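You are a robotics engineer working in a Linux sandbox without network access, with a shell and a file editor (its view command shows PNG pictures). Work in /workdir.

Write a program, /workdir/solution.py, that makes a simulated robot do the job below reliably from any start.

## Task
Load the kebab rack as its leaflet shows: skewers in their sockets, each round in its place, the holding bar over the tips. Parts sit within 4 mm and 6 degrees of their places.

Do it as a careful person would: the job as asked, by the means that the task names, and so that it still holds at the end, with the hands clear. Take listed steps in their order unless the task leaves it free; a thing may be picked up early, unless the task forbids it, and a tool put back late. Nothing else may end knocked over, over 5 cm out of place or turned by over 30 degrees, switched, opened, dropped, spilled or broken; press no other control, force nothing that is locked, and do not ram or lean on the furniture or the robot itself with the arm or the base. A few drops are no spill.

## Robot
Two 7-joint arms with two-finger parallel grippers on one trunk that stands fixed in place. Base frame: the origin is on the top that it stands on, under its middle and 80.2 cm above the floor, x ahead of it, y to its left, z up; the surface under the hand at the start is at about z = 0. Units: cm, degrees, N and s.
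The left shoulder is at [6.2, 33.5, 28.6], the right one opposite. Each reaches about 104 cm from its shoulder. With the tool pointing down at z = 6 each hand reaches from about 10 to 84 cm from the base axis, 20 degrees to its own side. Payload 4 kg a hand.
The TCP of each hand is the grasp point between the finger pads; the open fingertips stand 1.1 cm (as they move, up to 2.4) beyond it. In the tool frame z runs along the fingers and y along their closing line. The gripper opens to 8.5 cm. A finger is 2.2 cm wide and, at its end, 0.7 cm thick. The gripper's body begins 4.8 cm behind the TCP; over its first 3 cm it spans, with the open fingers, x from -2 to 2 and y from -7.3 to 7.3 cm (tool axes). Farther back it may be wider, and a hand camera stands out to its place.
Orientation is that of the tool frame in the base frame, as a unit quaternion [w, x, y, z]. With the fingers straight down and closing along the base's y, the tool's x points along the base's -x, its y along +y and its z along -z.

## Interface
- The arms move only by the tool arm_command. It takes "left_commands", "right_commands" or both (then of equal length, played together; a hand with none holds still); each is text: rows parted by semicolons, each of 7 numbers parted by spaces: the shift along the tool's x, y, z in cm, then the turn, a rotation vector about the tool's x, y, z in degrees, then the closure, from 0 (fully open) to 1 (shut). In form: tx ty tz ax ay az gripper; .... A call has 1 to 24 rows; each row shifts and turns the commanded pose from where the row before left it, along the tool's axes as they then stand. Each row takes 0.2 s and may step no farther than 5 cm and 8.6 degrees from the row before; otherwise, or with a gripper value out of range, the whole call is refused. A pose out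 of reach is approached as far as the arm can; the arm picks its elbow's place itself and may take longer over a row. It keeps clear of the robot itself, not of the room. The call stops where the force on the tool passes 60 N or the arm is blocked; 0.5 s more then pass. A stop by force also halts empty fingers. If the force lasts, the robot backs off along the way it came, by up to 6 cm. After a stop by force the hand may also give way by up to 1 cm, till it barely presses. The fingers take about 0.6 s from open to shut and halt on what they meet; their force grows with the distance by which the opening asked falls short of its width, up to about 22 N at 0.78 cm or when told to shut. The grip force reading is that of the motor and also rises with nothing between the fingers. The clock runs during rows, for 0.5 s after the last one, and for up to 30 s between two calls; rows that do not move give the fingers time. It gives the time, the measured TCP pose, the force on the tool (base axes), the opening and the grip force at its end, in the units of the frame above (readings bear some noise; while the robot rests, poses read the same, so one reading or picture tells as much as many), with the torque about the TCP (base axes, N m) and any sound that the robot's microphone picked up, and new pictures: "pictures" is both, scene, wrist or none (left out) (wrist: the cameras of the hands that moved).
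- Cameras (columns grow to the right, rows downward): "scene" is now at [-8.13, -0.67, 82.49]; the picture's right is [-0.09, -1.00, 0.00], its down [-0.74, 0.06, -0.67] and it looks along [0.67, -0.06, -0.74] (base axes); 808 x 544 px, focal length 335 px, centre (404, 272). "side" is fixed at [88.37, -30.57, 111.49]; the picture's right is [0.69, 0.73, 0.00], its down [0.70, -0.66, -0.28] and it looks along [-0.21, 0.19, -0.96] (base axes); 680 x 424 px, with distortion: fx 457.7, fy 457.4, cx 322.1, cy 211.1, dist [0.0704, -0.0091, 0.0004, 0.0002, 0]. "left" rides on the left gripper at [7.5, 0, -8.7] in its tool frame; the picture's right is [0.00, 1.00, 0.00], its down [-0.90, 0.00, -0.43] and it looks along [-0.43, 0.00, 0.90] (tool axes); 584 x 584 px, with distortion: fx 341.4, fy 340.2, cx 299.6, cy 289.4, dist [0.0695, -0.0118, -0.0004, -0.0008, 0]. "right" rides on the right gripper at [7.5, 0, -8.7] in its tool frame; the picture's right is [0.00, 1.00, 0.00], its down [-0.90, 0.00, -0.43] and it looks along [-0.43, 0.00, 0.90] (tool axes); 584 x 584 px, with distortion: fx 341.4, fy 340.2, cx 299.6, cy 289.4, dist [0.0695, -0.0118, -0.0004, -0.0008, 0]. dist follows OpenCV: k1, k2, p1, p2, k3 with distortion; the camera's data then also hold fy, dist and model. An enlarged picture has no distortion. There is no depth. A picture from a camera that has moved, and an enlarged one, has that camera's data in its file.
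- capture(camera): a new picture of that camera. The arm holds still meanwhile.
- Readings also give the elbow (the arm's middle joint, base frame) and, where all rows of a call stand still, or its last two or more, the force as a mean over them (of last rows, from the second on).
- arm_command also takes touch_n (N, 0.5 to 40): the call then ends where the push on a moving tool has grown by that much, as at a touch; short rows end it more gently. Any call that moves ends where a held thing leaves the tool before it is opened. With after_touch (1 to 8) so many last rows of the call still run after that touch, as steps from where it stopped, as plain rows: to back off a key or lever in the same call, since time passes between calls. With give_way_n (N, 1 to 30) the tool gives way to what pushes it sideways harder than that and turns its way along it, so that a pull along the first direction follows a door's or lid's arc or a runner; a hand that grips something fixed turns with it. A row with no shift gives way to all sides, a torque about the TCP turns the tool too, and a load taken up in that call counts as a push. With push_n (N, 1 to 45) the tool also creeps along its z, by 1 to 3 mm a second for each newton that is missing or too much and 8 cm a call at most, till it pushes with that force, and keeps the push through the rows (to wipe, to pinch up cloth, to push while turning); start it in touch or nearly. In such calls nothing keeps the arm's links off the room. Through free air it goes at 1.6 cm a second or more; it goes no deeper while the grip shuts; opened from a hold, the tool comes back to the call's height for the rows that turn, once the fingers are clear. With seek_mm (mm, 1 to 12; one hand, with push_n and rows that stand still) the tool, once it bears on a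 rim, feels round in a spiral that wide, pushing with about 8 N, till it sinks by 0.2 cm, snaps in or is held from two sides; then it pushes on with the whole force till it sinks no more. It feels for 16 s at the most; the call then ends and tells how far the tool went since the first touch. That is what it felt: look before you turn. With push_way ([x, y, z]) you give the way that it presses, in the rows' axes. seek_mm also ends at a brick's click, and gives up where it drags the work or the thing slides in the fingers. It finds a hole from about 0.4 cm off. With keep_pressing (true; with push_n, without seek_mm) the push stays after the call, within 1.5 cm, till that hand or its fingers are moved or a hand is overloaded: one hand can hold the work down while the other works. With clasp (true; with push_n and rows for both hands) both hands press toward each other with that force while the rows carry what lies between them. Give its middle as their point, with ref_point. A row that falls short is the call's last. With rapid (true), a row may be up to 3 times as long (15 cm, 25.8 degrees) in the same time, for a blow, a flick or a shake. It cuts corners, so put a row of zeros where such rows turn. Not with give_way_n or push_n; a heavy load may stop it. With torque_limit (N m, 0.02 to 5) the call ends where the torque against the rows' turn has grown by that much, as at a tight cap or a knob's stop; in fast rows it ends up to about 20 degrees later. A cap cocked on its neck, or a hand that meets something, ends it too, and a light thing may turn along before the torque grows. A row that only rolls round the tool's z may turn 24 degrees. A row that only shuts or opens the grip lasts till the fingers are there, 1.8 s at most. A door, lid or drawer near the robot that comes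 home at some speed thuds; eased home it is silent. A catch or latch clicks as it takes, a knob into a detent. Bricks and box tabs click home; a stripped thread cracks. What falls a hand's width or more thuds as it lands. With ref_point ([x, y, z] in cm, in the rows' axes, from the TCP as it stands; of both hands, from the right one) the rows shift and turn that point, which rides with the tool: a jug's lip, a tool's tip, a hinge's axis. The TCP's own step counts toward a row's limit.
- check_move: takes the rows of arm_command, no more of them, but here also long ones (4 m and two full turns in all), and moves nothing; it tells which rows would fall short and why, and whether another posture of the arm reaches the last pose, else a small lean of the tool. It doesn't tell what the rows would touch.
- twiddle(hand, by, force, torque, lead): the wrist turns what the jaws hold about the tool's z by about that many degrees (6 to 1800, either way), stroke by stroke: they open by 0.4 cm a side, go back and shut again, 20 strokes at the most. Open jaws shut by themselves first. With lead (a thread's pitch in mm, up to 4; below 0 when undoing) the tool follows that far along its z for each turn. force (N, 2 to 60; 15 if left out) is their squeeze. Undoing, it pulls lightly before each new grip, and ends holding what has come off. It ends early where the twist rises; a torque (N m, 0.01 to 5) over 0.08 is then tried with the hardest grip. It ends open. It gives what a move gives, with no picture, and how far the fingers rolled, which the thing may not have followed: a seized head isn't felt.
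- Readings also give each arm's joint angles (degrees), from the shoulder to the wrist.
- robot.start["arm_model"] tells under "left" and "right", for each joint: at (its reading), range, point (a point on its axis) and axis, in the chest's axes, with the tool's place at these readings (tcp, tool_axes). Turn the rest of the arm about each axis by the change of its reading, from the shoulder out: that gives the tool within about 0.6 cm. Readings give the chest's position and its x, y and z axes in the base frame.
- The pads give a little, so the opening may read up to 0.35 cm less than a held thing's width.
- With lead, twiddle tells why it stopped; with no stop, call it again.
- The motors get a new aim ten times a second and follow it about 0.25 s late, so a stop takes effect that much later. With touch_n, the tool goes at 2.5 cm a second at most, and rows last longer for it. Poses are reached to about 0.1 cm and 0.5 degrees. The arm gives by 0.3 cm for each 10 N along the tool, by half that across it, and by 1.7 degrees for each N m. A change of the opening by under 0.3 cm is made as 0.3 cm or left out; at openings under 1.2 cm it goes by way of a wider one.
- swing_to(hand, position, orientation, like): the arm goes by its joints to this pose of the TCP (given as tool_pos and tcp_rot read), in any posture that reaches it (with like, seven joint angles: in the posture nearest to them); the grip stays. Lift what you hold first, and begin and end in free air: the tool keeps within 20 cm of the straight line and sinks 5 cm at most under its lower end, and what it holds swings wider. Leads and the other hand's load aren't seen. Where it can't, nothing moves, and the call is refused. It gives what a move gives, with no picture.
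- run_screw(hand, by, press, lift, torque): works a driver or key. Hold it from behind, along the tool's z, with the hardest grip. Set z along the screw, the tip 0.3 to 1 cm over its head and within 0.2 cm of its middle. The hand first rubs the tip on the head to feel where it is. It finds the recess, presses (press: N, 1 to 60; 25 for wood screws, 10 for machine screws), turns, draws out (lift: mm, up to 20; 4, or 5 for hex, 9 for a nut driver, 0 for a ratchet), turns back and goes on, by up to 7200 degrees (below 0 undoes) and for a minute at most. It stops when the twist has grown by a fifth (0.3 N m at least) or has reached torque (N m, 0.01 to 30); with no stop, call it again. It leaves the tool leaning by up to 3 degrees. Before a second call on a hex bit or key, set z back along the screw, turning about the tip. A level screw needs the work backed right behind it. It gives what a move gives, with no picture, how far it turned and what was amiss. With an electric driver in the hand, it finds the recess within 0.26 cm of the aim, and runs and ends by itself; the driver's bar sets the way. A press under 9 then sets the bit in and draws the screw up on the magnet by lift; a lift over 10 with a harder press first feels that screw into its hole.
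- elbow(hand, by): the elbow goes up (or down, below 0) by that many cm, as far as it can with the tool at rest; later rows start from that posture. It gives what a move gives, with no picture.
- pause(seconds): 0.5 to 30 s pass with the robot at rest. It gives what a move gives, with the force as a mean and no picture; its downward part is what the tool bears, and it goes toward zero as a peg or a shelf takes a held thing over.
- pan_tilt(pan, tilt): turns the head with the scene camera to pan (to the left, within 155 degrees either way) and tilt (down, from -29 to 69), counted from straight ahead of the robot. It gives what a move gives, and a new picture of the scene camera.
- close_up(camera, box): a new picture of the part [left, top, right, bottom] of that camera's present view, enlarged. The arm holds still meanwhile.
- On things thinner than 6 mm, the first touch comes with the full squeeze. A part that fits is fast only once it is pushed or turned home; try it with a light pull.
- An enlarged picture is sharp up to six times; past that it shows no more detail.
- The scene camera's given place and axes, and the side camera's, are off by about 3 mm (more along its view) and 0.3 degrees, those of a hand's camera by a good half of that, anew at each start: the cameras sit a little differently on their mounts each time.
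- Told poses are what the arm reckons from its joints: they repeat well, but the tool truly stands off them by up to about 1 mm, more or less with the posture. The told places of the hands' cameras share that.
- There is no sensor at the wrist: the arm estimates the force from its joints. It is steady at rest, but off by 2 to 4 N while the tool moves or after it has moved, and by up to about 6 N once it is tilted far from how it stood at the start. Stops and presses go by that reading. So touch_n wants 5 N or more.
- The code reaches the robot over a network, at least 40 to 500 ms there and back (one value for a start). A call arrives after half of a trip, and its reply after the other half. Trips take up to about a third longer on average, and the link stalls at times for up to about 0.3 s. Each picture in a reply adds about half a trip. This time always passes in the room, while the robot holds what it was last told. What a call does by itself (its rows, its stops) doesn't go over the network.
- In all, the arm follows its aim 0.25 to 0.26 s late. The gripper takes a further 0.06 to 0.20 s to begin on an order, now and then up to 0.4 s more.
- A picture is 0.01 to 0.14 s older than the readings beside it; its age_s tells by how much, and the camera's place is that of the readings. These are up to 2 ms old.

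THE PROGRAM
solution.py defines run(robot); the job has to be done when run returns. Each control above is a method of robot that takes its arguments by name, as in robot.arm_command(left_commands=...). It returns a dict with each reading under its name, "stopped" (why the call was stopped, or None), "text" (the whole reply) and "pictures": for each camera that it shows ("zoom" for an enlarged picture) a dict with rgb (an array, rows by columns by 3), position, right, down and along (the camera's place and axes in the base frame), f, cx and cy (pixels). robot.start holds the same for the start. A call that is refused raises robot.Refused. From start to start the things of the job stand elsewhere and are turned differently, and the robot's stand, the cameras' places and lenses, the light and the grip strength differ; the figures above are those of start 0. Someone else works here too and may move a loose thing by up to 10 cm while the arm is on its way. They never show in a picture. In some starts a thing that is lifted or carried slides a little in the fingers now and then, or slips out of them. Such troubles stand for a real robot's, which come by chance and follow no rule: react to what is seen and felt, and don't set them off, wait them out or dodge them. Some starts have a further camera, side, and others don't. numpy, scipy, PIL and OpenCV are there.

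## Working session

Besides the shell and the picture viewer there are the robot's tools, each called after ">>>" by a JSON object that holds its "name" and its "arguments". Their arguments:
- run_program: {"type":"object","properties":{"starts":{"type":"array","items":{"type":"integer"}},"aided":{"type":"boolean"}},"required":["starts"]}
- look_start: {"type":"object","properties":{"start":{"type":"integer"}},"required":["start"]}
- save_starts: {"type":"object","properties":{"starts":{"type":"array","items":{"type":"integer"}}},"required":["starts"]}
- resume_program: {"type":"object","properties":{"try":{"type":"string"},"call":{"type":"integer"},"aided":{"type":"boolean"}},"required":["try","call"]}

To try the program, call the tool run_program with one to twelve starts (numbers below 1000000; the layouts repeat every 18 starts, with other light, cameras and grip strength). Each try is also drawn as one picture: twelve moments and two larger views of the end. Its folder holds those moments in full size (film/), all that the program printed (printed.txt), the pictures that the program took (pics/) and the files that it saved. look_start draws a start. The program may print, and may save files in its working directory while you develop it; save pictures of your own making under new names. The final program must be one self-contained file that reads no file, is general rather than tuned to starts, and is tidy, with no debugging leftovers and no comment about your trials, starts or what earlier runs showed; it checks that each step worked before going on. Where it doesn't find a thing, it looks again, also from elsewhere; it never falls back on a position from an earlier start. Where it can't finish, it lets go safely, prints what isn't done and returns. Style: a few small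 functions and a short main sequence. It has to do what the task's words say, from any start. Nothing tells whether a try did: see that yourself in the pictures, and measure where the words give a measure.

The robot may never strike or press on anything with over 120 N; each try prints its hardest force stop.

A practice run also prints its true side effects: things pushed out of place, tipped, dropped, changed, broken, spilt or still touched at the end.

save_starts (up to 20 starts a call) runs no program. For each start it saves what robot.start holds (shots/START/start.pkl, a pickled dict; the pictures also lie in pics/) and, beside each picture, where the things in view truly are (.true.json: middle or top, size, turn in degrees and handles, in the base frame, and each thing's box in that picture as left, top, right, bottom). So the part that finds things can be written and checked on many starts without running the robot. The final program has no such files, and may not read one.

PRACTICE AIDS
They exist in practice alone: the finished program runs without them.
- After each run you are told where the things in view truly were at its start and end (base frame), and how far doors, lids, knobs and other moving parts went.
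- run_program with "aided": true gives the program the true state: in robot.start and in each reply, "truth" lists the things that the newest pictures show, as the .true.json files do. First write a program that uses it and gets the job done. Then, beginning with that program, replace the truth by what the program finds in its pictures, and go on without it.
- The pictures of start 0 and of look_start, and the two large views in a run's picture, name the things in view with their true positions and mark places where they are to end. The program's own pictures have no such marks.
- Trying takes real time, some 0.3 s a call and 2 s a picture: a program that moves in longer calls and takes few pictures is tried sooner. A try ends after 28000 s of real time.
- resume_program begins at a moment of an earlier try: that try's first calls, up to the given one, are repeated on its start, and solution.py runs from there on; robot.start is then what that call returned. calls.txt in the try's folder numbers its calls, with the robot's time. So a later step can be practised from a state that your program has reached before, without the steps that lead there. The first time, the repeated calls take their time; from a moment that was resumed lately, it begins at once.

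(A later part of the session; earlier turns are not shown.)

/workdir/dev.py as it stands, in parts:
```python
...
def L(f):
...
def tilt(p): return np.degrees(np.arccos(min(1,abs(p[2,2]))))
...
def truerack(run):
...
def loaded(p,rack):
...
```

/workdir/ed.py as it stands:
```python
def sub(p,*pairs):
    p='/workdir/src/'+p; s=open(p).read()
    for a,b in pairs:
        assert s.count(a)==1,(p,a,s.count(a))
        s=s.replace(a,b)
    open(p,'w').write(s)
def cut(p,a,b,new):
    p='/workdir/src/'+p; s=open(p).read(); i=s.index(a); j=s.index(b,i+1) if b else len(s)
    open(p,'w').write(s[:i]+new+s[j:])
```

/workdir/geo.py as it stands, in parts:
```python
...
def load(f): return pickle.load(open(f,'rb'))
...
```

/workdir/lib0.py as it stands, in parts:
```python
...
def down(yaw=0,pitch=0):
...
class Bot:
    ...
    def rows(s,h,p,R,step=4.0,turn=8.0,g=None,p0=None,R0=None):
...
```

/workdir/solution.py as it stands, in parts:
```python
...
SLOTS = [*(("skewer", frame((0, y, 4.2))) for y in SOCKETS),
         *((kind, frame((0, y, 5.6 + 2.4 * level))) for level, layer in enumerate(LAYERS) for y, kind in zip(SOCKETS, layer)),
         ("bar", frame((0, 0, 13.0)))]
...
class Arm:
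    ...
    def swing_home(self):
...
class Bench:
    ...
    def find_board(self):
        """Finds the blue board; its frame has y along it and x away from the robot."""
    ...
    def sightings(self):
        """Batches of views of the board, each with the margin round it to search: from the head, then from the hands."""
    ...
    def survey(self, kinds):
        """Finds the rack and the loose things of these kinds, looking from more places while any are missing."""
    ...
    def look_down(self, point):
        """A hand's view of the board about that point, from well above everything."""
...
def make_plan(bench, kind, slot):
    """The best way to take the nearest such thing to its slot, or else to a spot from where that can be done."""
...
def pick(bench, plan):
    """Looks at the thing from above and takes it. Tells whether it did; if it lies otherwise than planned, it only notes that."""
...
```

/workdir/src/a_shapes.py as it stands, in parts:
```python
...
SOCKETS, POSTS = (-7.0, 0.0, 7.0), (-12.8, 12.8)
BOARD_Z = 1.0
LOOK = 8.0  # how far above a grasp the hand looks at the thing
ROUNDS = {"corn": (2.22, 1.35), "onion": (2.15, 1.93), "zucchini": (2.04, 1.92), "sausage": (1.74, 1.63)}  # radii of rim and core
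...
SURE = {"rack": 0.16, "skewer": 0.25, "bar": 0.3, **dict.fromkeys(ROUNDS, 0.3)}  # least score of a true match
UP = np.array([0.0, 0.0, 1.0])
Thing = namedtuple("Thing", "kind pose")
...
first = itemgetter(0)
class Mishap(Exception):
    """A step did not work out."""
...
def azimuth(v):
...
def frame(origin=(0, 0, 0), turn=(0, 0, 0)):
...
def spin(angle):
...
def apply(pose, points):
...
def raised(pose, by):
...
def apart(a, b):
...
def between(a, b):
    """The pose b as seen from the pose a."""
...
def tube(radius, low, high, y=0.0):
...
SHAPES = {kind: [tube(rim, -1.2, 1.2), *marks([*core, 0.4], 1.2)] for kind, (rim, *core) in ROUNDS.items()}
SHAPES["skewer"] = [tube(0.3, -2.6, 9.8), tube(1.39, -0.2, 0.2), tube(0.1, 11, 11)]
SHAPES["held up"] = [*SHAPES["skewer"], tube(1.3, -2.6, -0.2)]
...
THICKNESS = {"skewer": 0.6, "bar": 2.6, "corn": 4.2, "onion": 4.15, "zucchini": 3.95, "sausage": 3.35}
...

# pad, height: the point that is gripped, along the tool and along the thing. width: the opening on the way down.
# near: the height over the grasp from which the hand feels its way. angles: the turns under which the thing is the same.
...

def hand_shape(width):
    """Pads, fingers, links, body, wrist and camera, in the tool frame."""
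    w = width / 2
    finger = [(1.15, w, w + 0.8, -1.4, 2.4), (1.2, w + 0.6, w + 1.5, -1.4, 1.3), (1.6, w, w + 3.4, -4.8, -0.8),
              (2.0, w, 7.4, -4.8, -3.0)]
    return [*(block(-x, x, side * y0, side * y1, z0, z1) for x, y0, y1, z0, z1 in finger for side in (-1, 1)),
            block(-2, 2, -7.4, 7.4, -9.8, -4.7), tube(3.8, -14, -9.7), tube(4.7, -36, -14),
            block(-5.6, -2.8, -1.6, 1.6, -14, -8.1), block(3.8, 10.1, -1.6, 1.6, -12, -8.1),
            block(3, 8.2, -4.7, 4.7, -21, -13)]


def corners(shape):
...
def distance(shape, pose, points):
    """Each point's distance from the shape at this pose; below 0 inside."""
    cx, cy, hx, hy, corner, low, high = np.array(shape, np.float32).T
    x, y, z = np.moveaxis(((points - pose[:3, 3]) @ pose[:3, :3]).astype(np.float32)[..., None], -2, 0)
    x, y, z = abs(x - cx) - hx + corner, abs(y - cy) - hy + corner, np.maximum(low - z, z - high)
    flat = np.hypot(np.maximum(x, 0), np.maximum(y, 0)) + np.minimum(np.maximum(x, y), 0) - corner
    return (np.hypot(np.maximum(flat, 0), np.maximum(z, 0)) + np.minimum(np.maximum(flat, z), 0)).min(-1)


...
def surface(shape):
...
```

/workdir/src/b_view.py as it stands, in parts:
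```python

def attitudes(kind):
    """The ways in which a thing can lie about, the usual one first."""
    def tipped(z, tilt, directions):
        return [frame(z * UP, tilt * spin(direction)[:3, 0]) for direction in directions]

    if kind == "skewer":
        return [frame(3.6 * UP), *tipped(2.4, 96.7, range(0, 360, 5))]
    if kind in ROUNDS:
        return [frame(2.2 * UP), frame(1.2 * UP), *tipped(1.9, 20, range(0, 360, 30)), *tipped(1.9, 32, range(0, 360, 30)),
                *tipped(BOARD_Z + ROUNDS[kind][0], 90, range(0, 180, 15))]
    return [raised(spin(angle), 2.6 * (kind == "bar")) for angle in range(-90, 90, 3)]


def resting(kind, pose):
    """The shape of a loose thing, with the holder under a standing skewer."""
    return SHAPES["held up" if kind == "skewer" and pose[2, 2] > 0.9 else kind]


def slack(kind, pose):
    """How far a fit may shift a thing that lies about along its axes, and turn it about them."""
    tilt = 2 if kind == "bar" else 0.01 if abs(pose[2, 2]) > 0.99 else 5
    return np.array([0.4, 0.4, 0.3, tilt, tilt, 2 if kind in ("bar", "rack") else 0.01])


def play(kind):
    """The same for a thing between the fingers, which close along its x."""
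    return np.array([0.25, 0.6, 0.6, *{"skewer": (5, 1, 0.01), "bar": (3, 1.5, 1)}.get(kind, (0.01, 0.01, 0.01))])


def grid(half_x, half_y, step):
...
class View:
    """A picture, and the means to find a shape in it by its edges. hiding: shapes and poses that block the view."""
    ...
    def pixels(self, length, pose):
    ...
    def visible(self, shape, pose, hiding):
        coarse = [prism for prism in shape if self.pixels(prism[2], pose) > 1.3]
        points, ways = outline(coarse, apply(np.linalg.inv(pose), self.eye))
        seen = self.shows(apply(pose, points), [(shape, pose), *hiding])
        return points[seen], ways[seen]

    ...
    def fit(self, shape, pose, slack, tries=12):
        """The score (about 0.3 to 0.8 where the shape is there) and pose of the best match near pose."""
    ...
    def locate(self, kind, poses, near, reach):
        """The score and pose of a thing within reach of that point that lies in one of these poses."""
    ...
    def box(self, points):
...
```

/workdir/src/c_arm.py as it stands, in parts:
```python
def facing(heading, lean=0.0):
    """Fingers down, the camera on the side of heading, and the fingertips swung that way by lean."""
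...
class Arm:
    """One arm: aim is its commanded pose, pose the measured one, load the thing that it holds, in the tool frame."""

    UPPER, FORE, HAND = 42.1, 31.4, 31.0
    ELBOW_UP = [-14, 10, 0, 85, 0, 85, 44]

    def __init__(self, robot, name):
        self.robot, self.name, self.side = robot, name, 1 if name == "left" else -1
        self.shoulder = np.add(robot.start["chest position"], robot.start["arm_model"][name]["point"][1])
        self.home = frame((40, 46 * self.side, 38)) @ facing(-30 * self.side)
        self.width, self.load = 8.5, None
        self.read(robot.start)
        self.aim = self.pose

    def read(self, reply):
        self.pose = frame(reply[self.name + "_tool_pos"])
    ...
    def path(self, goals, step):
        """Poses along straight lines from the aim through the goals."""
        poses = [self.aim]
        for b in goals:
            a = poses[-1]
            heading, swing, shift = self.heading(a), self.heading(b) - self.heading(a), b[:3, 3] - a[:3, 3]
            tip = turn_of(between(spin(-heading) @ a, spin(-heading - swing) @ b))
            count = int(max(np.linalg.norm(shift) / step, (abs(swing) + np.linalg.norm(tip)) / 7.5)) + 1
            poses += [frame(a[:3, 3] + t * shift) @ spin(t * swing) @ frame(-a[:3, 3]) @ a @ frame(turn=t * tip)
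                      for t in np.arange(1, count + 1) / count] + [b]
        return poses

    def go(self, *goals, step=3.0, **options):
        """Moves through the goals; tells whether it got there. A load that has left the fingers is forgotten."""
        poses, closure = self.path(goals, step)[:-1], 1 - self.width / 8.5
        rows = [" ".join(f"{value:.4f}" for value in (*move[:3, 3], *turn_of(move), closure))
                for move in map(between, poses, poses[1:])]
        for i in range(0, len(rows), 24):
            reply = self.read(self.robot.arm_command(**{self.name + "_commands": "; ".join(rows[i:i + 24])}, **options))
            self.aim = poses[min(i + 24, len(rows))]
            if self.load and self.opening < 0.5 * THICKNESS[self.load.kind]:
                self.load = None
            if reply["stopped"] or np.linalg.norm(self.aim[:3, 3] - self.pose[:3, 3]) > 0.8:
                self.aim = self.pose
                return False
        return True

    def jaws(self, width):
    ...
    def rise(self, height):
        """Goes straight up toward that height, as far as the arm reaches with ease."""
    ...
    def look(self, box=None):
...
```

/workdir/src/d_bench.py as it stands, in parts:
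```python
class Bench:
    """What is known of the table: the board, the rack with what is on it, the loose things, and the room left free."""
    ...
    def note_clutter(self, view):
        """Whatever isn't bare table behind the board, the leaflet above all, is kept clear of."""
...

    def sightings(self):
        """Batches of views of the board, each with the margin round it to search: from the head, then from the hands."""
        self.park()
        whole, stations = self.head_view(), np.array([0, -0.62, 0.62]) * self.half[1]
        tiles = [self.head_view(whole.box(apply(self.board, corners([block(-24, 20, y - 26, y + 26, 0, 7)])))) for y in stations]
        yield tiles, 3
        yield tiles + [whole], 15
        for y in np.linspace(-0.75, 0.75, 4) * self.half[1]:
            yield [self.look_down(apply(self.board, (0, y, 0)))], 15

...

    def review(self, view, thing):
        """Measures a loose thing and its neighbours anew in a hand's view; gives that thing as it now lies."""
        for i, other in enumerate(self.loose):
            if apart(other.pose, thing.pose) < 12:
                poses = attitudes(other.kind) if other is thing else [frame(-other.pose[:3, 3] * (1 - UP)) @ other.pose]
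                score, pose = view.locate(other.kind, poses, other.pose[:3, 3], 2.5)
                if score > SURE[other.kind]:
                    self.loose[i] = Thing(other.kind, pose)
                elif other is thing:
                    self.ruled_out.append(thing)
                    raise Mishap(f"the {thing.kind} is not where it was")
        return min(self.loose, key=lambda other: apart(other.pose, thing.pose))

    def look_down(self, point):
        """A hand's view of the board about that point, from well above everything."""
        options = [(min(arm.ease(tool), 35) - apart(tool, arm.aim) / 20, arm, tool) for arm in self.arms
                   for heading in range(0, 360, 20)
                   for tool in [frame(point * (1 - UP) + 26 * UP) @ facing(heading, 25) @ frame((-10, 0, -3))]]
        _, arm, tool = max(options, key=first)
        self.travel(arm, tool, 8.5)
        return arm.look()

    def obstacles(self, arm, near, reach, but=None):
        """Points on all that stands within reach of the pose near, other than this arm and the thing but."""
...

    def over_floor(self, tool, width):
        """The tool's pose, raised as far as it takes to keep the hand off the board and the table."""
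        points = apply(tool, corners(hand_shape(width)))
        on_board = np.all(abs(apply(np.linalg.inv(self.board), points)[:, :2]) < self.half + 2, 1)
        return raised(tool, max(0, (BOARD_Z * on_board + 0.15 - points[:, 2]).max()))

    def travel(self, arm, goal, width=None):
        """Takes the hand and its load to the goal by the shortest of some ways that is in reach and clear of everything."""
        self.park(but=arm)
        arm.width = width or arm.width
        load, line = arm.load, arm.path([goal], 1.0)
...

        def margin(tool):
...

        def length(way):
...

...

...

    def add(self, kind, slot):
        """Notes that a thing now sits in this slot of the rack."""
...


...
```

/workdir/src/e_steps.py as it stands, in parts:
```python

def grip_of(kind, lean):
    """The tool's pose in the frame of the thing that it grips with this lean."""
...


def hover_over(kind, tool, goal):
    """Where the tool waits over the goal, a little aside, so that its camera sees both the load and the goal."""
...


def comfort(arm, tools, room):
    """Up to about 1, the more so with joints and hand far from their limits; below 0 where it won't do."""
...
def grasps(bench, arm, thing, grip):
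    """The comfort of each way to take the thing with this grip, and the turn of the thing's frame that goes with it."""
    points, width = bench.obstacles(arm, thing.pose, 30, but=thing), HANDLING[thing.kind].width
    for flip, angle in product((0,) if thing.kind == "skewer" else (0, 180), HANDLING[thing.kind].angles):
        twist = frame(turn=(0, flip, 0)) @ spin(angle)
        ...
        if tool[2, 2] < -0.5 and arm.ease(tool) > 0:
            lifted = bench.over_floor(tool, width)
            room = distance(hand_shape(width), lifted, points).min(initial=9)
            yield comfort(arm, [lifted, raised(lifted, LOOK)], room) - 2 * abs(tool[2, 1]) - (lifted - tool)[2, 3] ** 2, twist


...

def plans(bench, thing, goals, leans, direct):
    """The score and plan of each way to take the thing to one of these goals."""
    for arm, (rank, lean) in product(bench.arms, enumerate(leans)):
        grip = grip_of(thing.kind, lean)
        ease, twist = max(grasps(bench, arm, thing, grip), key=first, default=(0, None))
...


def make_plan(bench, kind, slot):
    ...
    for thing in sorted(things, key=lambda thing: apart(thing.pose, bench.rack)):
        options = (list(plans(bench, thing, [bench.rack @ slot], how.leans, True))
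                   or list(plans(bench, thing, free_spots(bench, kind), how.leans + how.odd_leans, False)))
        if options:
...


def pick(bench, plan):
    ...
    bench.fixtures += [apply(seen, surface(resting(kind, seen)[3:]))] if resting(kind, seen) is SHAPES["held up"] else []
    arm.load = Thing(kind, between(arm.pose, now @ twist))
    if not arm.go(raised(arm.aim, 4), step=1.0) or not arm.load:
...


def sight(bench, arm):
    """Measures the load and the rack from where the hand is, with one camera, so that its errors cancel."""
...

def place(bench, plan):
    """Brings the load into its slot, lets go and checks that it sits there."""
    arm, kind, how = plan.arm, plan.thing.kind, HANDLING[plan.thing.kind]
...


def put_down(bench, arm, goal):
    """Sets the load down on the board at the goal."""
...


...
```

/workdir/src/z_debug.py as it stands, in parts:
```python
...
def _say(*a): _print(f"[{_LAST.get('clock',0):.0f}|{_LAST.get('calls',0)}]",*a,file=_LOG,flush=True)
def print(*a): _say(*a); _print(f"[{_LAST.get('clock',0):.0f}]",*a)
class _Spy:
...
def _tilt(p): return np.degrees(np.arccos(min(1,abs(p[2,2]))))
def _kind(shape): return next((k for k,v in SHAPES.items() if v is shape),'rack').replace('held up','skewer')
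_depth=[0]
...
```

View /workdir/v/a.png

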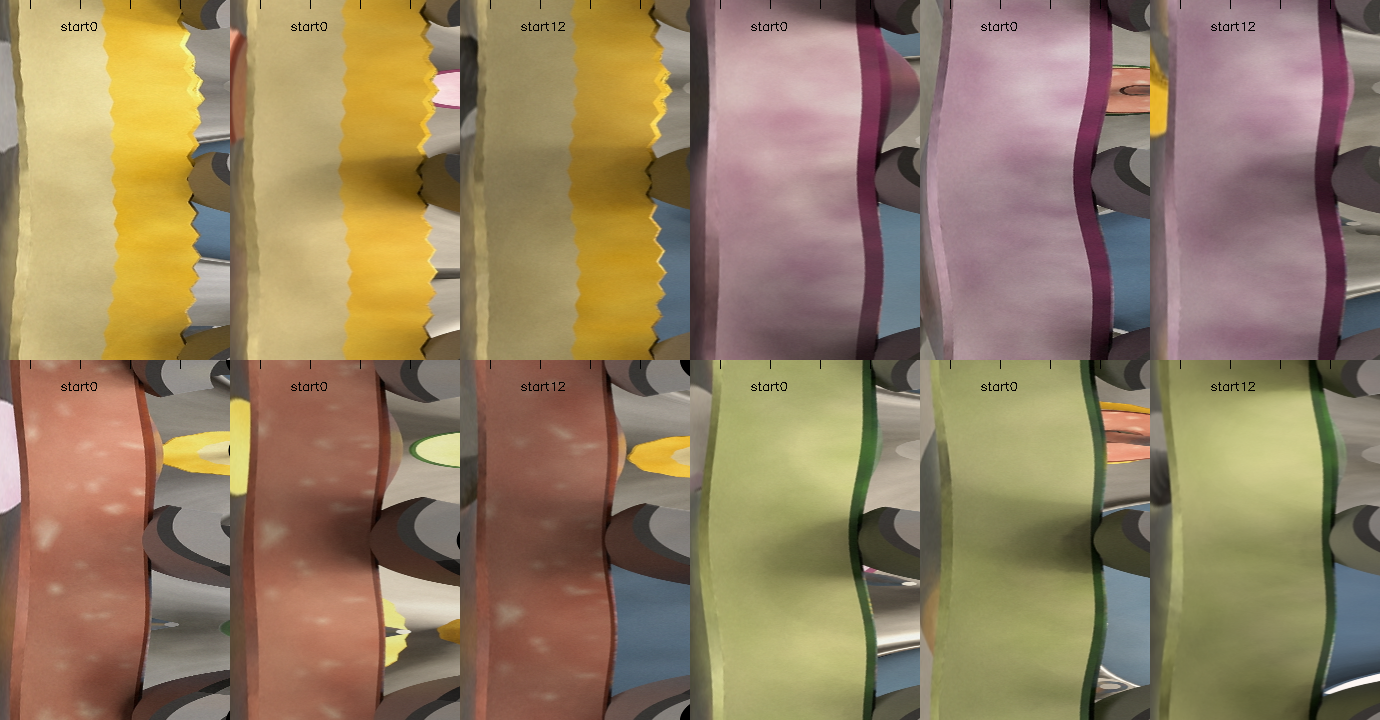

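```bash
cd /workdir && python - <<'E'
from ed import *
sub('a_shapes.py',("np.array(shape, np.float32).T","np.float32(shape).reshape(-1, 7).T"),("np.minimum(np.maximum(flat, z), 0)).min(-1)","np.minimum(np.maximum(flat, z), 0)).min(-1, initial=99)"))
E
python t8.py
```

```text
start0 25 corn 0 0.29 [-0.07  0.02 -0.48] 0.25 [-0.1   0.04] 0.45 [ 0.02 -0.06 -0.33] 0.51 [-0.03 -0.02] rel [ 0.08 -0.06]
start0 36 onio 0 0.39 [-0.11  0.07 -0.21] 0.48 [-0.13  0.08] 0.40 [-0.11  0.06 -0.07] 0.60 [-0.09  0.06] rel [ 0.04 -0.02]
start0 41 zucc 0 0.39 [ 0.16  0.08 -0.32] 0.17 [0.11 0.07] 0.40 [ 0.12  0.09 -0.01] 0.57 [0.09 0.08] rel [-0.02  0.01]
start0 46 saus 0 0.31 [-0.07  0.05 -0.23] 0.48 [-0.09  0.06] 0.34 [-0.02 -0.03 -0.51] 0.46 [-0.07 -0.03] rel [ 0.02 -0.09]
start0 51 corn 0 0.30 [ 0.15  0.1  -0.06] 0.32 [0.12 0.07] 0.28 [ 0.02  0.12 -0.07] 0.46 [0.08 0.13] rel [-0.04  0.06]
start0 74 saus 0 0.32 [0.17 0.16 0.32] 0.08 [0.15 0.14] 0.30 [-0.04  0.06 -0.4 ] 0.46 [0.04 0.09] rel [-0.1  -0.05]
start0 79 zucc 4 0.33 [ 0.17  0.26 -0.34] 0.10 [0.22 0.28] 0.30 [-0.04  0.11 -0.06] 0.21 [0.   0.12] rel [-0.22 -0.17]
start0 84 onio 0 0.31 [-0.02  0.03 -0.55] 0.54 [-0.03  0.04] 0.33 [ 0.11  0.   -0.59] 0.45 [0.02 0.03] rel [ 0.05 -0.01]
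start12 29 corn 0 0.27 [ 0.02  0.21 -0.13] 0.38 [-0.    0.19] 0.48 [-0.11  0.15  0.16] 0.52 [-0.09  0.15] rel [-0.09 -0.04]
start12 34 onio 0 0.33 [-0.05  0.29 -0.14] 0.43 [-0.07  0.27] 0.46 [-0.13  0.23  0.16] 0.61 [-0.1   0.23] rel [-0.03 -0.04]
start12 39 zucc 0 0.38 [ 0.02  0.03 -0.18] 0.13 [0.01 0.04] 0.41 [-0.03 -0.02 -0.17] 0.63 [-0.02 -0.02] rel [-0.03 -0.06]
start12 44 saus 1 0.29 [0.02 0.22 0.05] 0.32 [-0.    0.23] 0.30 [-0.21  0.11 -0.04] 0.46 [-0.12  0.13] rel [-0.11 -0.1 ]
start12 46 saus 0 0.29 [0.05 0.18 0.04] 0.32 [0.03 0.19] 0.29 [-0.21  0.18 -0.04] 0.52 [-0.12  0.18] rel [-0.15 -0.02]
start12 51 corn 1 0.23 [ 0.01  0.25 -0.16] 0.35 [-0.03  0.24] 0.27 [-0.14  0.22  0.13] 0.54 [-0.08  0.19] rel [-0.05 -0.05]
start12 53 corn 0 0.21 [ 0.04  0.22 -0.11] 0.36 [0.01 0.21] 0.26 [-0.14  0.23  0.12] 0.54 [-0.07  0.2 ] rel [-0.08 -0.01]
start12 58 saus 0 0.29 [0.06 0.2  0.16] 0.32 [0.04 0.17] 0.30 [-0.09  0.2  -0.  ] 0.63 [-0.09  0.21] rel [-0.13  0.05]
start12 63 zucc 0 0.36 [-0.08  0.23 -0.23] 0.46 [-0.13  0.21] 0.26 [-0.2   0.13 -0.08] 0.27 [-0.1   0.17] rel [ 0.03 -0.04]
start12 65 zucc 1 0.27 [-0.05  0.27 -0.22] 0.48 [-0.1   0.24] 0.25 [-0.11  0.05 -0.41] 0.30 [-0.09  0.16] rel [ 0.01 -0.08]
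start12 70 saus 4 0.29 [-0.06  0.25  0.01] 0.31 [-0.09  0.26] 0.31 [-0.21  0.18  0.03] 0.38 [-0.11  0.17] rel [-0.02 -0.09]
start12 81 onio 0 0.30 [-0.02  0.16 -0.22] 0.49 [-0.04  0.14] 0.33 [-0.09  0.14  0.05] 0.33 [-0.09  0.19] rel [-0.05  0.05]
start13 25 corn 0 0.21 [ 0.07  0.2  -0.22] 0.51 [0.03 0.19] 0.46 [0.05 0.16 0.07] 0.60 [0.  0.2] rel [-0.03  0.01]
start13 34 onio 0 0.31 [ 0.05 -0.15 -0.1 ] 0.55 [ 0.04 -0.12] 0.36 [-0.03 -0.07  0.07] 0.64 [ 0.03 -0.09] rel [-0.01  0.03]
start13 45 zucc 1 0.44 [-0.07  0.01  0.1 ] 0.32 [-0.08 -0.05] 0.41 [-0.03 -0.04 -0.02] 0.59 [-0.09 -0.06] rel [-0.   -0.01]
start13 50 saus 0 0.34 [ 0.07 -0.19  0.29] 0.21 [ 0.05 -0.14] 0.31 [-0.03 -0.12  0.12] 0.45 [-0.04 -0.14] rel [-0.1   0.01]
start13 55 corn 0 0.29 [-0.01 -0.2  -0.06] 0.45 [-0.03 -0.17] 0.31 [-0.05 -0.07  0.14] 0.44 [-0.01 -0.11] rel [0.02 0.06]
start13 60 saus 0 0.30 [-0.03 -0.07  0.18] 0.21 [-0.05 -0.06] 0.30 [-0.12 -0.08  0.19] 0.52 [-0.12 -0.09] rel [-0.07 -0.03]
start13 62 saus 0 0.28 [-0.03 -0.11  0.28] 0.20 [-0.04 -0.14] 0.33 [-0.15 -0.08  0.27] 0.51 [-0.13 -0.1 ] rel [-0.09  0.04]
start13 67 zucc 0 0.38 [ 0.05 -0.17 -0.06] 0.15 [ 0.05 -0.14] 0.26 [ 0.01 -0.11  0.06] 0.35 [-0.03 -0.07] rel [-0.08  0.07]
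start13 72 saus 0 0.39 [ 0.03 -0.19  0.3 ] 0.32 [ 0.03 -0.14] 0.38 [-0.07 -0.05  0.09] 0.52 [ 0.   -0.07] rel [-0.03  0.07]
start13 77 onio 0 0.29 [-0.18 -0.09 -0.16] 0.48 [-0.19 -0.08] 0.29 [-0.12 -0.08  0.15] 0.33 [-0.16 -0.08] rel [0.02 0.  ]
start5 40 corn 0 0.29 [ 0.06 -0.19  0.45] 0.41 [ 0.02 -0.18] 0.40 [-0.08 -0.18  0.59] 0.62 [-0.07 -0.13] rel [-0.09  0.05]
start5 45 onio 0 0.36 [-0.26 -0.1  -0.15] 0.23 [-0.14 -0.1 ] 0.34 [-0.03 -0.31  0.25] 0.57 [-0.03 -0.24] rel [ 0.1  -0.14]
start5 56 saus 0 0.25 [-0.01 -0.07  0.05] 0.20 [-0.04 -0.03] 0.38 [-0.12  0.    0.05] 0.49 [-0.1  -0.03] rel [-0.07  0.  ]
start5 73 zucc 0 0.34 [-0.02 -0.02 -0.33] 0.56 [-0.07 -0.03] 0.29 [-0.13  0.01  0.07] 0.36 [-0.09 -0.03] rel [-0.02  0.01]
now mean [-0.08 -0.02  0.07] sd [0.1  0.08 0.23] max [0.26 0.26 0.26 0.31]
hole mean [-0.06 -0.03  0.07] sd [0.1  0.07 0.23] max [0.23 0.24 0.24 0.31]
tip mean [-0.06 -0.02  0.07] sd [0.07 0.06 0.23] max [0.17 0.17 0.22 0.26]
both mean [-0.04 -0.02  0.07] sd [0.07 0.06 0.23] max [0.15 0.15 0.17 0.28]
```

```bash
cd /workdir && cp -r src old/src_v1 && python - <<'E'
from ed import *
import re
# ---- shapes
cut('a_shapes.py','# pad, height:','def hand_shape','''HOLE = [tube(0.47, 1.2, 1.2), tube(0.37, 1.1, 1.1)]  # the chamfered mouth of a round

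# pad: where the thing sits along the tool. width: the opening on the way down. near: the height over the grasp from which
# the hand feels its way. angles: the turns under which the thing is the same. grips: each a height on the thing and a lean
# with which it can be placed; odd_grips can only put it down. lying: its pose on the board. hover, entry: its height when
# it is measured over the rack, and when it first meets it. aside: see hover_over. give: how far off it still goes on.
Handling = namedtuple("Handling", "pad width near angles grips odd_grips lying hover entry aside give")
HANDLING = {kind: Handling(1.3, THICKNESS[kind] + 1.8, 3, range(0, 360, 10), [(0.7, lean) for lean in (25, 32, 17)],
                           [(0.4, lean) for lean in (0, -45, 45, -25, -70, -90)], frame(2.2 * UP), 18.4, 16.4, (-3.5, 0), 0.3)
            for kind in ROUNDS}
HANDLING["skewer"] = Handling(0.8, 2.4, 6, range(0, 360, 10), [*product([7.4], (0, 10, -10, 17)), *product((3, 5, 7), [-45])],
                              list(product((2, 4, 6, 8), (-90, -70, -115))), frame(2.4 * UP, (96.7, 0, 0)),
                              11.2, 6.6, (-1.5, 0), 0.13)
HANDLING["bar"] = Handling(1.6, 4.6, 2.5, (0, 180), [(0, lean) for lean in (0, 10, -10, 20, -20)], [], frame(1.4 * UP),
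                           18.2, 15.6, (0, 3), 0.18)


''')
sub('a_shapes.py',("BOARD_Z = 1.0","BOARD_Z, TRAY_Z = 1.0, 1.6"),("tube(0.1, 11, 11)]","tube(0.3, 9.8, 9.8), tube(0.1, 11, 11)]"))
# ---- view
cut('b_view.py','def attitudes','def resting','''def attitudes(kind):
    """The ways in which a thing can lie on the board, the usual one first."""
    def tipped(z, tilt, step):
        return [frame(z * UP, tilt * spin(direction)[:3, 0]) for direction in range(0, 180 if tilt == 90 else 360, step)]

    if kind == "skewer":
        return [frame(3.6 * UP), *tipped(2.4, 96.7, 4), *tipped(2.4, 84, 4)]
    if kind in ROUNDS:
        rim = ROUNDS[kind][0]
        return [frame(2.2 * UP), *(pose for tilt in (20, 33, 60, 90) for pose in
                                   tipped(BOARD_Z + rim * np.sin(np.radians(tilt)) + 1.2 * np.cos(np.radians(tilt)), tilt, 20))]
    return [raised(spin(angle), 2.6 * (kind == "bar")) for angle in range(-90, 90, 3)]


''')
sub('b_view.py',("np.array([0.4, 0.4, 0.3, tilt, tilt,","np.array([0.4, 0.4, 0.05 if kind in ROUNDS and tilt < 1 else 0.3, tilt, tilt,"),
 ("np.array([0.25, 0.6, 0.6, *","np.array([0.25, 0.6, 0.4, *"),
 ("if self.pixels(prism[2], pose) > 1.3]","if self.pixels(prism[2], raised(pose, prism[6])) > 1.3]"))
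# ---- arm
s=open('src/c_arm.py').read()
s=s.replace("        self.aim = self.pose\n\n","\n").replace("            self.aim = poses[min(i + 24, len(rows))]\n","")
s=s.replace("""np.linalg.norm(self.aim[:3, 3] - self.pose[:3, 3]) > 0.8:
                self.aim = self.pose
""","""np.linalg.norm((poses[min(i + 24, len(rows))] - self.pose)[:3, 3]) > 1.5:
""").replace("self.aim","self.pose").replace("aim is its commanded pose, pose the measured one,","pose is that of its tool,").replace("from the aim through","from the tool through")
open('src/c_arm.py','w').write(s)
for f in ('d_bench','e_steps'):
    s=open(f'src/{f}.py').read().replace('arm.aim','arm.pose'); open(f'src/{f}.py','w').write(s)
# ---- bench
cut('d_bench.py','    def review','    def look_down','''    def review(self, view, thing):
        """Measures a loose thing and its neighbours anew in a hand's view; gives that thing as it now lies."""
        near = thing.pose[:3, 3]
        levels = dict.fromkeys(self.floor(np.vstack([near, near + grid(3, 3, 3)])))
        poses = [raised(pose, level - BOARD_Z) for level in levels for pose in attitudes(thing.kind)]
        self.loose = [other for other in self.loose if other is not thing]
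        score, pose = view.locate(thing.kind, poses, near, 3)
        if score < SURE[thing.kind]:
            self.ruled_out.append(thing)
            raise Mishap(f"the {thing.kind} is not where it was")
        for i, (kind, old) in enumerate(self.loose):
            if apart(old, pose) < 12:
                score, new = view.locate(kind, [frame(-old[:3, 3] * (1 - UP)) @ old], old[:3, 3], 2)
                self.loose[i] = Thing(kind, new if score > SURE[kind] else old)
        self.loose.append(Thing(thing.kind, pose))
        return self.loose[-1]

''')
cut('d_bench.py','    def over_floor','    def travel','''    def floor(self, points, margin=0.0):
        """The height of the table, the board (taken wider by the margin) or the tray under each point."""
        def over(pose, half):
            return np.all(abs(apply(np.linalg.inv(pose), points)[:, :2]) < half, 1)

        return np.maximum(BOARD_Z * over(self.board, self.half + margin), TRAY_Z * over(self.rack, (6, 15)))

    def over_floor(self, tool, width):
        """The tool's pose, raised as far as it takes to keep the hand off the floor."""
        points = apply(tool, corners(hand_shape(width)))
        return raised(tool, max(0, (self.floor(points, 2) + 0.15 - points[:, 2]).max()))

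''')
# ---- steps
cut('e_steps.py','def grip_of','def hover_over','''def grip_of(kind, height, lean):
    """The tool's pose in the frame of the thing that it grips at this height and with this lean."""
    return frame(height * UP) @ facing(90, lean) @ frame(-HANDLING[kind].pad * UP)


''')
sub('e_steps.py',("""    points, width = bench.obstacles(arm, thing.pose, 30, but=thing), HANDLING[thing.kind].width
""","""    how, points = HANDLING[thing.kind], bench.obstacles(arm, thing.pose, 30, but=thing)
"""),("HANDLING[thing.kind].angles","how.angles"),("lifted = bench.over_floor(tool, width)","lifted = bench.over_floor(tool, how.width)"),
("""            room = distance(hand_shape(width), lifted, points).min(initial=9)
            yield comfort(arm, [lifted, raised(lifted, LOOK)], room) - 2 * abs(tool[2, 1]) - (lifted - tool)[2, 3] ** 2, twist
""","""            room = distance(hand_shape(how.width), lifted, points).min(initial=9)
            askew, shallow = abs(tool[2, 1]), (lifted - tool)[2, 3] / (2.4 - how.pad)
            yield comfort(arm, [lifted, raised(lifted, LOOK)], room) * max(0, 1 - 2 * askew - shallow ** 2), twist
"""),
("def plans(bench, thing, goals, leans, direct)","def plans(bench, thing, goals, grips, direct)"),
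("""(rank, lean) in product(bench.arms, enumerate(leans)):
        grip = grip_of(thing.kind, lean)""","""(rank, hold) in product(bench.arms, enumerate(grips)):
        grip = grip_of(thing.kind, *hold)"""),("how.leans, True","how.grips, True"),("how.leans + how.odd_leans","how.grips + how.odd_grips"))
cut('e_steps.py','def sight','def put_down','''def sight(bench, arm, slot):
    """Measures the load and the rack from where the hand is, with one camera, so that its errors cancel."""
    kind, view = arm.load.kind, arm.look()
    shape, pose, fine = SHAPES[kind], arm.pose @ arm.load.pose, np.array([0.12, 0.12, 0.01, 0.01, 0.01, 0.01])
    close = view if kind == "bar" else arm.look(view.box(apply(pose, corners(shape)[:, None] + grid(0.7, 0.7, 1.4)).reshape(-1, 3)))
    score, pose = max((close.fit(shape, pose, play(kind) * wider, tries=30) for wider in (1, 2.5)), key=first)
    if score < 0.5 * SURE[kind]:
        raise Mishap(f"the {kind} can't be made out in the fingers")
    if kind in ROUNDS:
        pose = close.fit(HOLE, pose, fine)[1]
    arm.load = Thing(kind, between(arm.pose, pose))
    view.hiding.append((shape, pose))
    score, bench.rack = view.locate_rack(bench.loaded, bench.rack)
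    if score < 0.7 * SURE["rack"]:
        bench.rack = None
        raise Mishap("the rack is not where it was")
    mates = [prism for prism in bench.loaded if prism[6] > HANDLING[kind].entry - 3 and (kind == "bar" or prism[1] == slot[1, 3])]
    return view.fit(mates, bench.rack, fine)[1]


def lower(arm, goal, drop):
    """Feels the load down onto the goal, trying all round it; tells whether it is on, or has left the fingers."""
    how, tool = HANDLING[arm.load.kind], goal @ np.linalg.inv(arm.load.pose)
    entry = how.entry - goal[2, 3]
    clear = arm.go(raised(tool, entry + 1.7))
    for shift in (0 * UP, *(how.give * spin(angle)[:3, 0] for angle in (0, 180, 60, 240, 120, 300))):
        aim = frame(shift) @ tool
        if not (clear and arm.load and arm.go(raised(aim, entry + 0.6), step=0.5, touch_n=9)):
            break
        if arm.go(raised(aim, entry - 1.5), step=0.2, touch_n=7):
            arm.go(raised(aim, drop + 0.1), step=0.5, touch_n=7)
            return True
        clear = arm.go(raised(aim, entry + 0.9), step=0.7)
    return not arm.load


def place(bench, plan, slot):
    """Brings the load into its slot, lets go and checks that it sits there."""
    arm, kind, how = plan.arm, plan.thing.kind, HANDLING[plan.thing.kind]
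    for _ in range(3):
        goal = bench.rack @ plan.goal
        bench.travel(arm, hover_over(kind, goal @ np.linalg.inv(arm.load.pose), goal))
        if lower(arm, sight(bench, arm, slot) @ plan.goal, plan.drop):
            arm.jaws(how.width - 0.7)
        arm.rise((goal @ plan.grip)[2, 3] + how.hover - goal[2, 3])
        if not arm.load:
            break
    if arm.load or not bench.holds(arm.look(), kind, slot):
        raise Mishap(f"the {kind} does not sit in its place")


''')
sub('e_steps.py',("place(bench, plan)\n                return","place(bench, plan, slot)\n                return"),
("    score, bench.rack = view.locate_rack(bench.loaded, bench.rack)\n","    score, bench.rack = view.fit(bench.loaded, bench.rack, slack(\"rack\", bench.rack))\n"))
sub('d_bench.py',("    def add(self","""    def holds(self, view, kind, slot):
        \"\"\"Whether the view shows a thing of this kind in this slot of the rack.\"\"\"
        view.hiding.append((self.loaded, self.rack))
        score, pose = view.fit(SHAPES[kind], self.rack @ slot, slack(kind, slot))
        return score > 0.7 * SURE[kind] and np.linalg.norm((pose - self.rack @ slot)[:3, 3]) < 0.8

    def add(self"""))
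sub('z_debug.py',("if v is shape),'rack')","if v is shape),'hole' if shape is HOLE else 'rack' if shape[0]==SHAPES['rack'][0] else 'mates')"))
E
./mk.sh; sed -n 1,200p src/c_arm.py | grep -n "aim"; cat > fake.py <<'E'
from dev import *
class FakeRobot:
    def __init__(s,n): s.start=pickle.load(open(f'shots/{n%18}/start.pkl','rb'))
def bench_for(run,n):
    p=L(f'runs/{run}/{n:03d}.pkl'); b=Bench(FakeRobot(int(run.split('start')[1])))
    b.rack=truerack(run); b.board=b.rack@frame((0.5,0,0)); b.half=np.array([18.5,45]); b.loaded=loaded(p,b.rack)
    for a in b.arms: a.pose=a.home
    b.fixtures+=[apply(b.rack@frame((9,y,3.6)),surface([tube(1.3,-2.6,-0.2)])) for y in (23,30,37)]
    v=View(L(f'runs/{run}/001.pkl')); b.note_clutter(v)
    for t in p['truth']:
        k=next((k for k in [*ROUNDS,'bar'] if k in t['name']),None)
        if k and t['tilt']<3 and t['centre'][2]<3: b.loose.append(Thing(k,frame(t['centre'],(t['yaw']-90)*UP)))
    return b,p
def showplan(b,p):
    g=p.thing.pose@p.twist@p.grip; s=b.rack@p.goal@p.grip
    return f"{p.arm.name} grip {p.grip[:3,3]} lean {tilt(p.grip):.0f} pick h{azimuth(g[:3,1])+90:.0f} t{tilt(g):.0f} put h{azimuth(s[:3,1])+90:.0f} t{tilt(s):.0f} {p.goal[:3,3]} direct {p.direct}"
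E
grep spot runs/017_start5/log.txt | head -20; python - <<'E'
from fake import *
for run,n in (('017_start5',22),('017_start5',36),('016_start14',15)):
    print([ {k:t[k] for k in('name','centre','yaw','tilt')} for t in L(f'runs/{run}/{n:03d}.pkl')['truth'] if t['tilt']>10 and 'leaf' not in t['name']])
E
python show.py 017_start5 2 34 36
```

```text
919 solution.py
[142|61]   spot skewer 11s 0.43[63.6 27.6]t78 0.26[ 76.1 -12.9]t84 0.51[64.3  6.3]t87 0.67[64.2 14. ]t85
[142|61]   spot skewer 9s 0.67[64.2 14. ]t85 0.51[64.3  6.3]t87 0.26[ 76.1 -12.9]t85
[142|61]   spot skewer 11s 0.50[63.8 27.7]t82 0.55[64.4 14. ]t85 0.31[59.  37.8]t89 0.29[71.8 15.3]t81
[142|61]   spot skewer 16s 0.27[ 44.6 -20.3]t83 0.52[67.5 36.2]t0 0.35[63.5 -6.9]t80 0.41[45.6 15.6]t83 0.41[ 68.3 -33.1]t82
[174|67]   spot skewer 10s 0.43[63.6 27.7]t78 0.26[ 76.1 -12.9]t84 0.54[64.5  6.3]t87 0.68[64.2 14. ]t85
[174|67]   spot skewer 9s 0.67[64.2 14. ]t85 0.51[64.3  6.3]t87 0.27[ 76.2 -12.9]t85 0.26[65.7 14.3]t88
[174|67]   spot skewer 9s 0.51[63.8 27.7]t82 0.55[64.4 14. ]t86 0.31[59.  37.8]t89 0.28[71.8 15.3]t81
[174|67]   spot skewer 15s 0.28[ 44.6 -20.3]t83 0.51[67.5 36.2]t0 0.42[45.6 15.6]t83 0.37[63.5 -6.8]t81 0.41[ 68.3 -33.1]t82
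[242|90]   spot corn 1s 0.35[48.1  7.5]t89
[242|90]   spot corn 1s 0.32[ 43.3 -26.7]t0 0.36[48.1  7.6]t89
[242|90]   spot corn 1s 0.55[48.3  7.7]t89
[344|140]   spot sausage 1s 0.50[ 55.7 -10.9]t0 0.59[76.  -0.9]t0
[344|140]   spot sausage 1s 0.42[ 43.6 -19.5]t0 0.57[ 55.7 -10.9]t0 0.61[75.9 -0.9]t0
[391|166]   spot corn 2s 0.36[48.1  7.5]t89
[391|166]   spot corn 1s 0.36[48.1  7.6]t89
[391|166]   spot corn 1s 0.55[48.3  7.7]t90
[400|172]   spot corn 2s 0.35[48.1  7.5]t89
[400|172]   spot corn 1s 0.36[48.1  7.6]t89
[400|172]   spot corn 1s 0.55[48.3  7.7]t89
[409|178]   spot corn 1s 0.35[48.1  7.5]t89Traceback (most recent call last):
  File "<stdin>", line 3, in <module>
KeyError: 'tilt'
```

View /workdir/v/show.png

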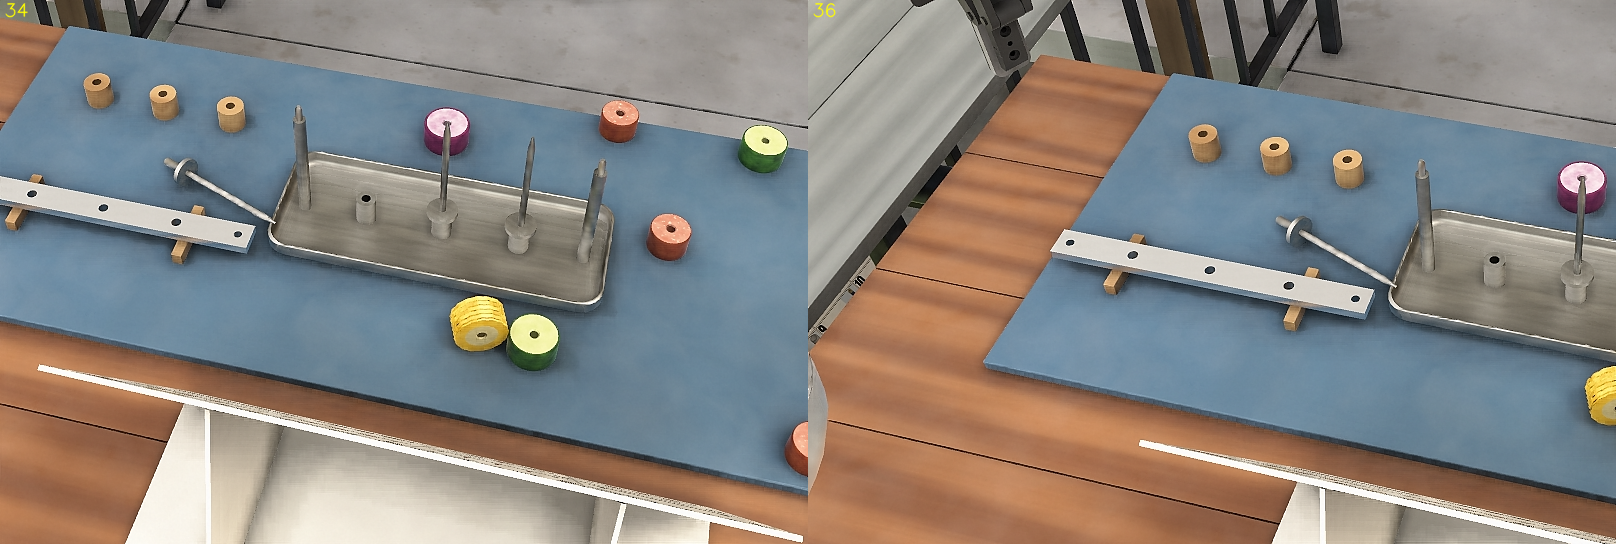

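```bash
cd /workdir && cat > x_drop.py <<'E'

_DROP=[None]
_Spy_get=_Spy.__getattr__
def _get(s,name):
    call=_Spy_get(s,name)
    def c2(**k):
        if name=='arm_command' and _DROP[0]:
            key=[q for q in k if q.endswith('commands')][0]; rows=k[key].split('; '); rng,w=_DROP[0]; _DROP[0]=None
            n=int(rng.integers(min(5,len(rows)-1),len(rows))); rows=rows[:n+3]
            k[key]='; '.join(r if i<n else ' '.join(r.split()[:6]+[str(1-w/8.5)]) for i,r in enumerate(rows))
            rep=call(**k); return dict(rep,stopped='dropped')
        return call(**k)
    return c2
_Spy.__getattr__=_get
def _run(robot):
    rng=np.random.default_rng(int(abs(robot.start['left_tool_pos'][0])*100))
    bench=Bench(robot)
    for arm in bench.arms: arm.rise(40); arm.swing_home()
    bench.find_board(); bench.survey(bench.wanted); D=[]
    seq=[(0,1),(1,0),(2,1),(4,0),(7,1),(3,1),(5,1),(6,1),(9,1),(11,1),(12,1)]
    for i,drop in seq:
        kind,slot=SLOTS[i]
        try:
            if not drop: _fill(bench,kind,slot); continue
            plan=make_plan(bench,kind,slot)
            if not pick(bench,plan):
                plan=make_plan(bench,kind,slot)
                if not pick(bench,plan): continue
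            goal=bench.rack@plan.goal; arm=plan.arm; _DROP[0]=(rng,THICKNESS[kind]+1.2)
            bench.travel(arm,hover_over(kind,goal@np.linalg.inv(arm.load.pose),goal))
        except Mishap as m:
            _say('mishap',m); _DROP[0]=None
        if not drop: continue
        try:
            at=plan.arm.pose[:3,3].copy(); plan.arm.load=None; bench.wanted[kind]-=1
            _let_go(bench); n0=_N[0]; next(bench.sightings())
            T={}
            for n in range(n0+1,_N[0]+1):
                for t in pickle.load(open(f'{n:03d}.pkl','rb'))['truth']: T[t['name'],tuple(t['centre'])]=t
            old={(t['name'],tuple(t['centre'])) for n in range(1,n0+1) for t in pickle.load(open(f'{n:03d}.pkl','rb'))['truth']}
            new=[t for k,t in T.items() if k not in old and kind in t['name']]
            print('DROP',kind,'from',at.round(0),[(t['centre'],t.get('tilt')) for t in new])
            if new: bench.look_down(np.array(new[0]['centre'])); D.append((kind,n0,_N[0],new[0],at))
            pickle.dump(D,open('drops.pk','wb'))
        except Mishap as m: print('mishap',m)
E
cat src/*.py x_drop.py > solution.py; python -c "import solution"
```

```text
(no output)
```

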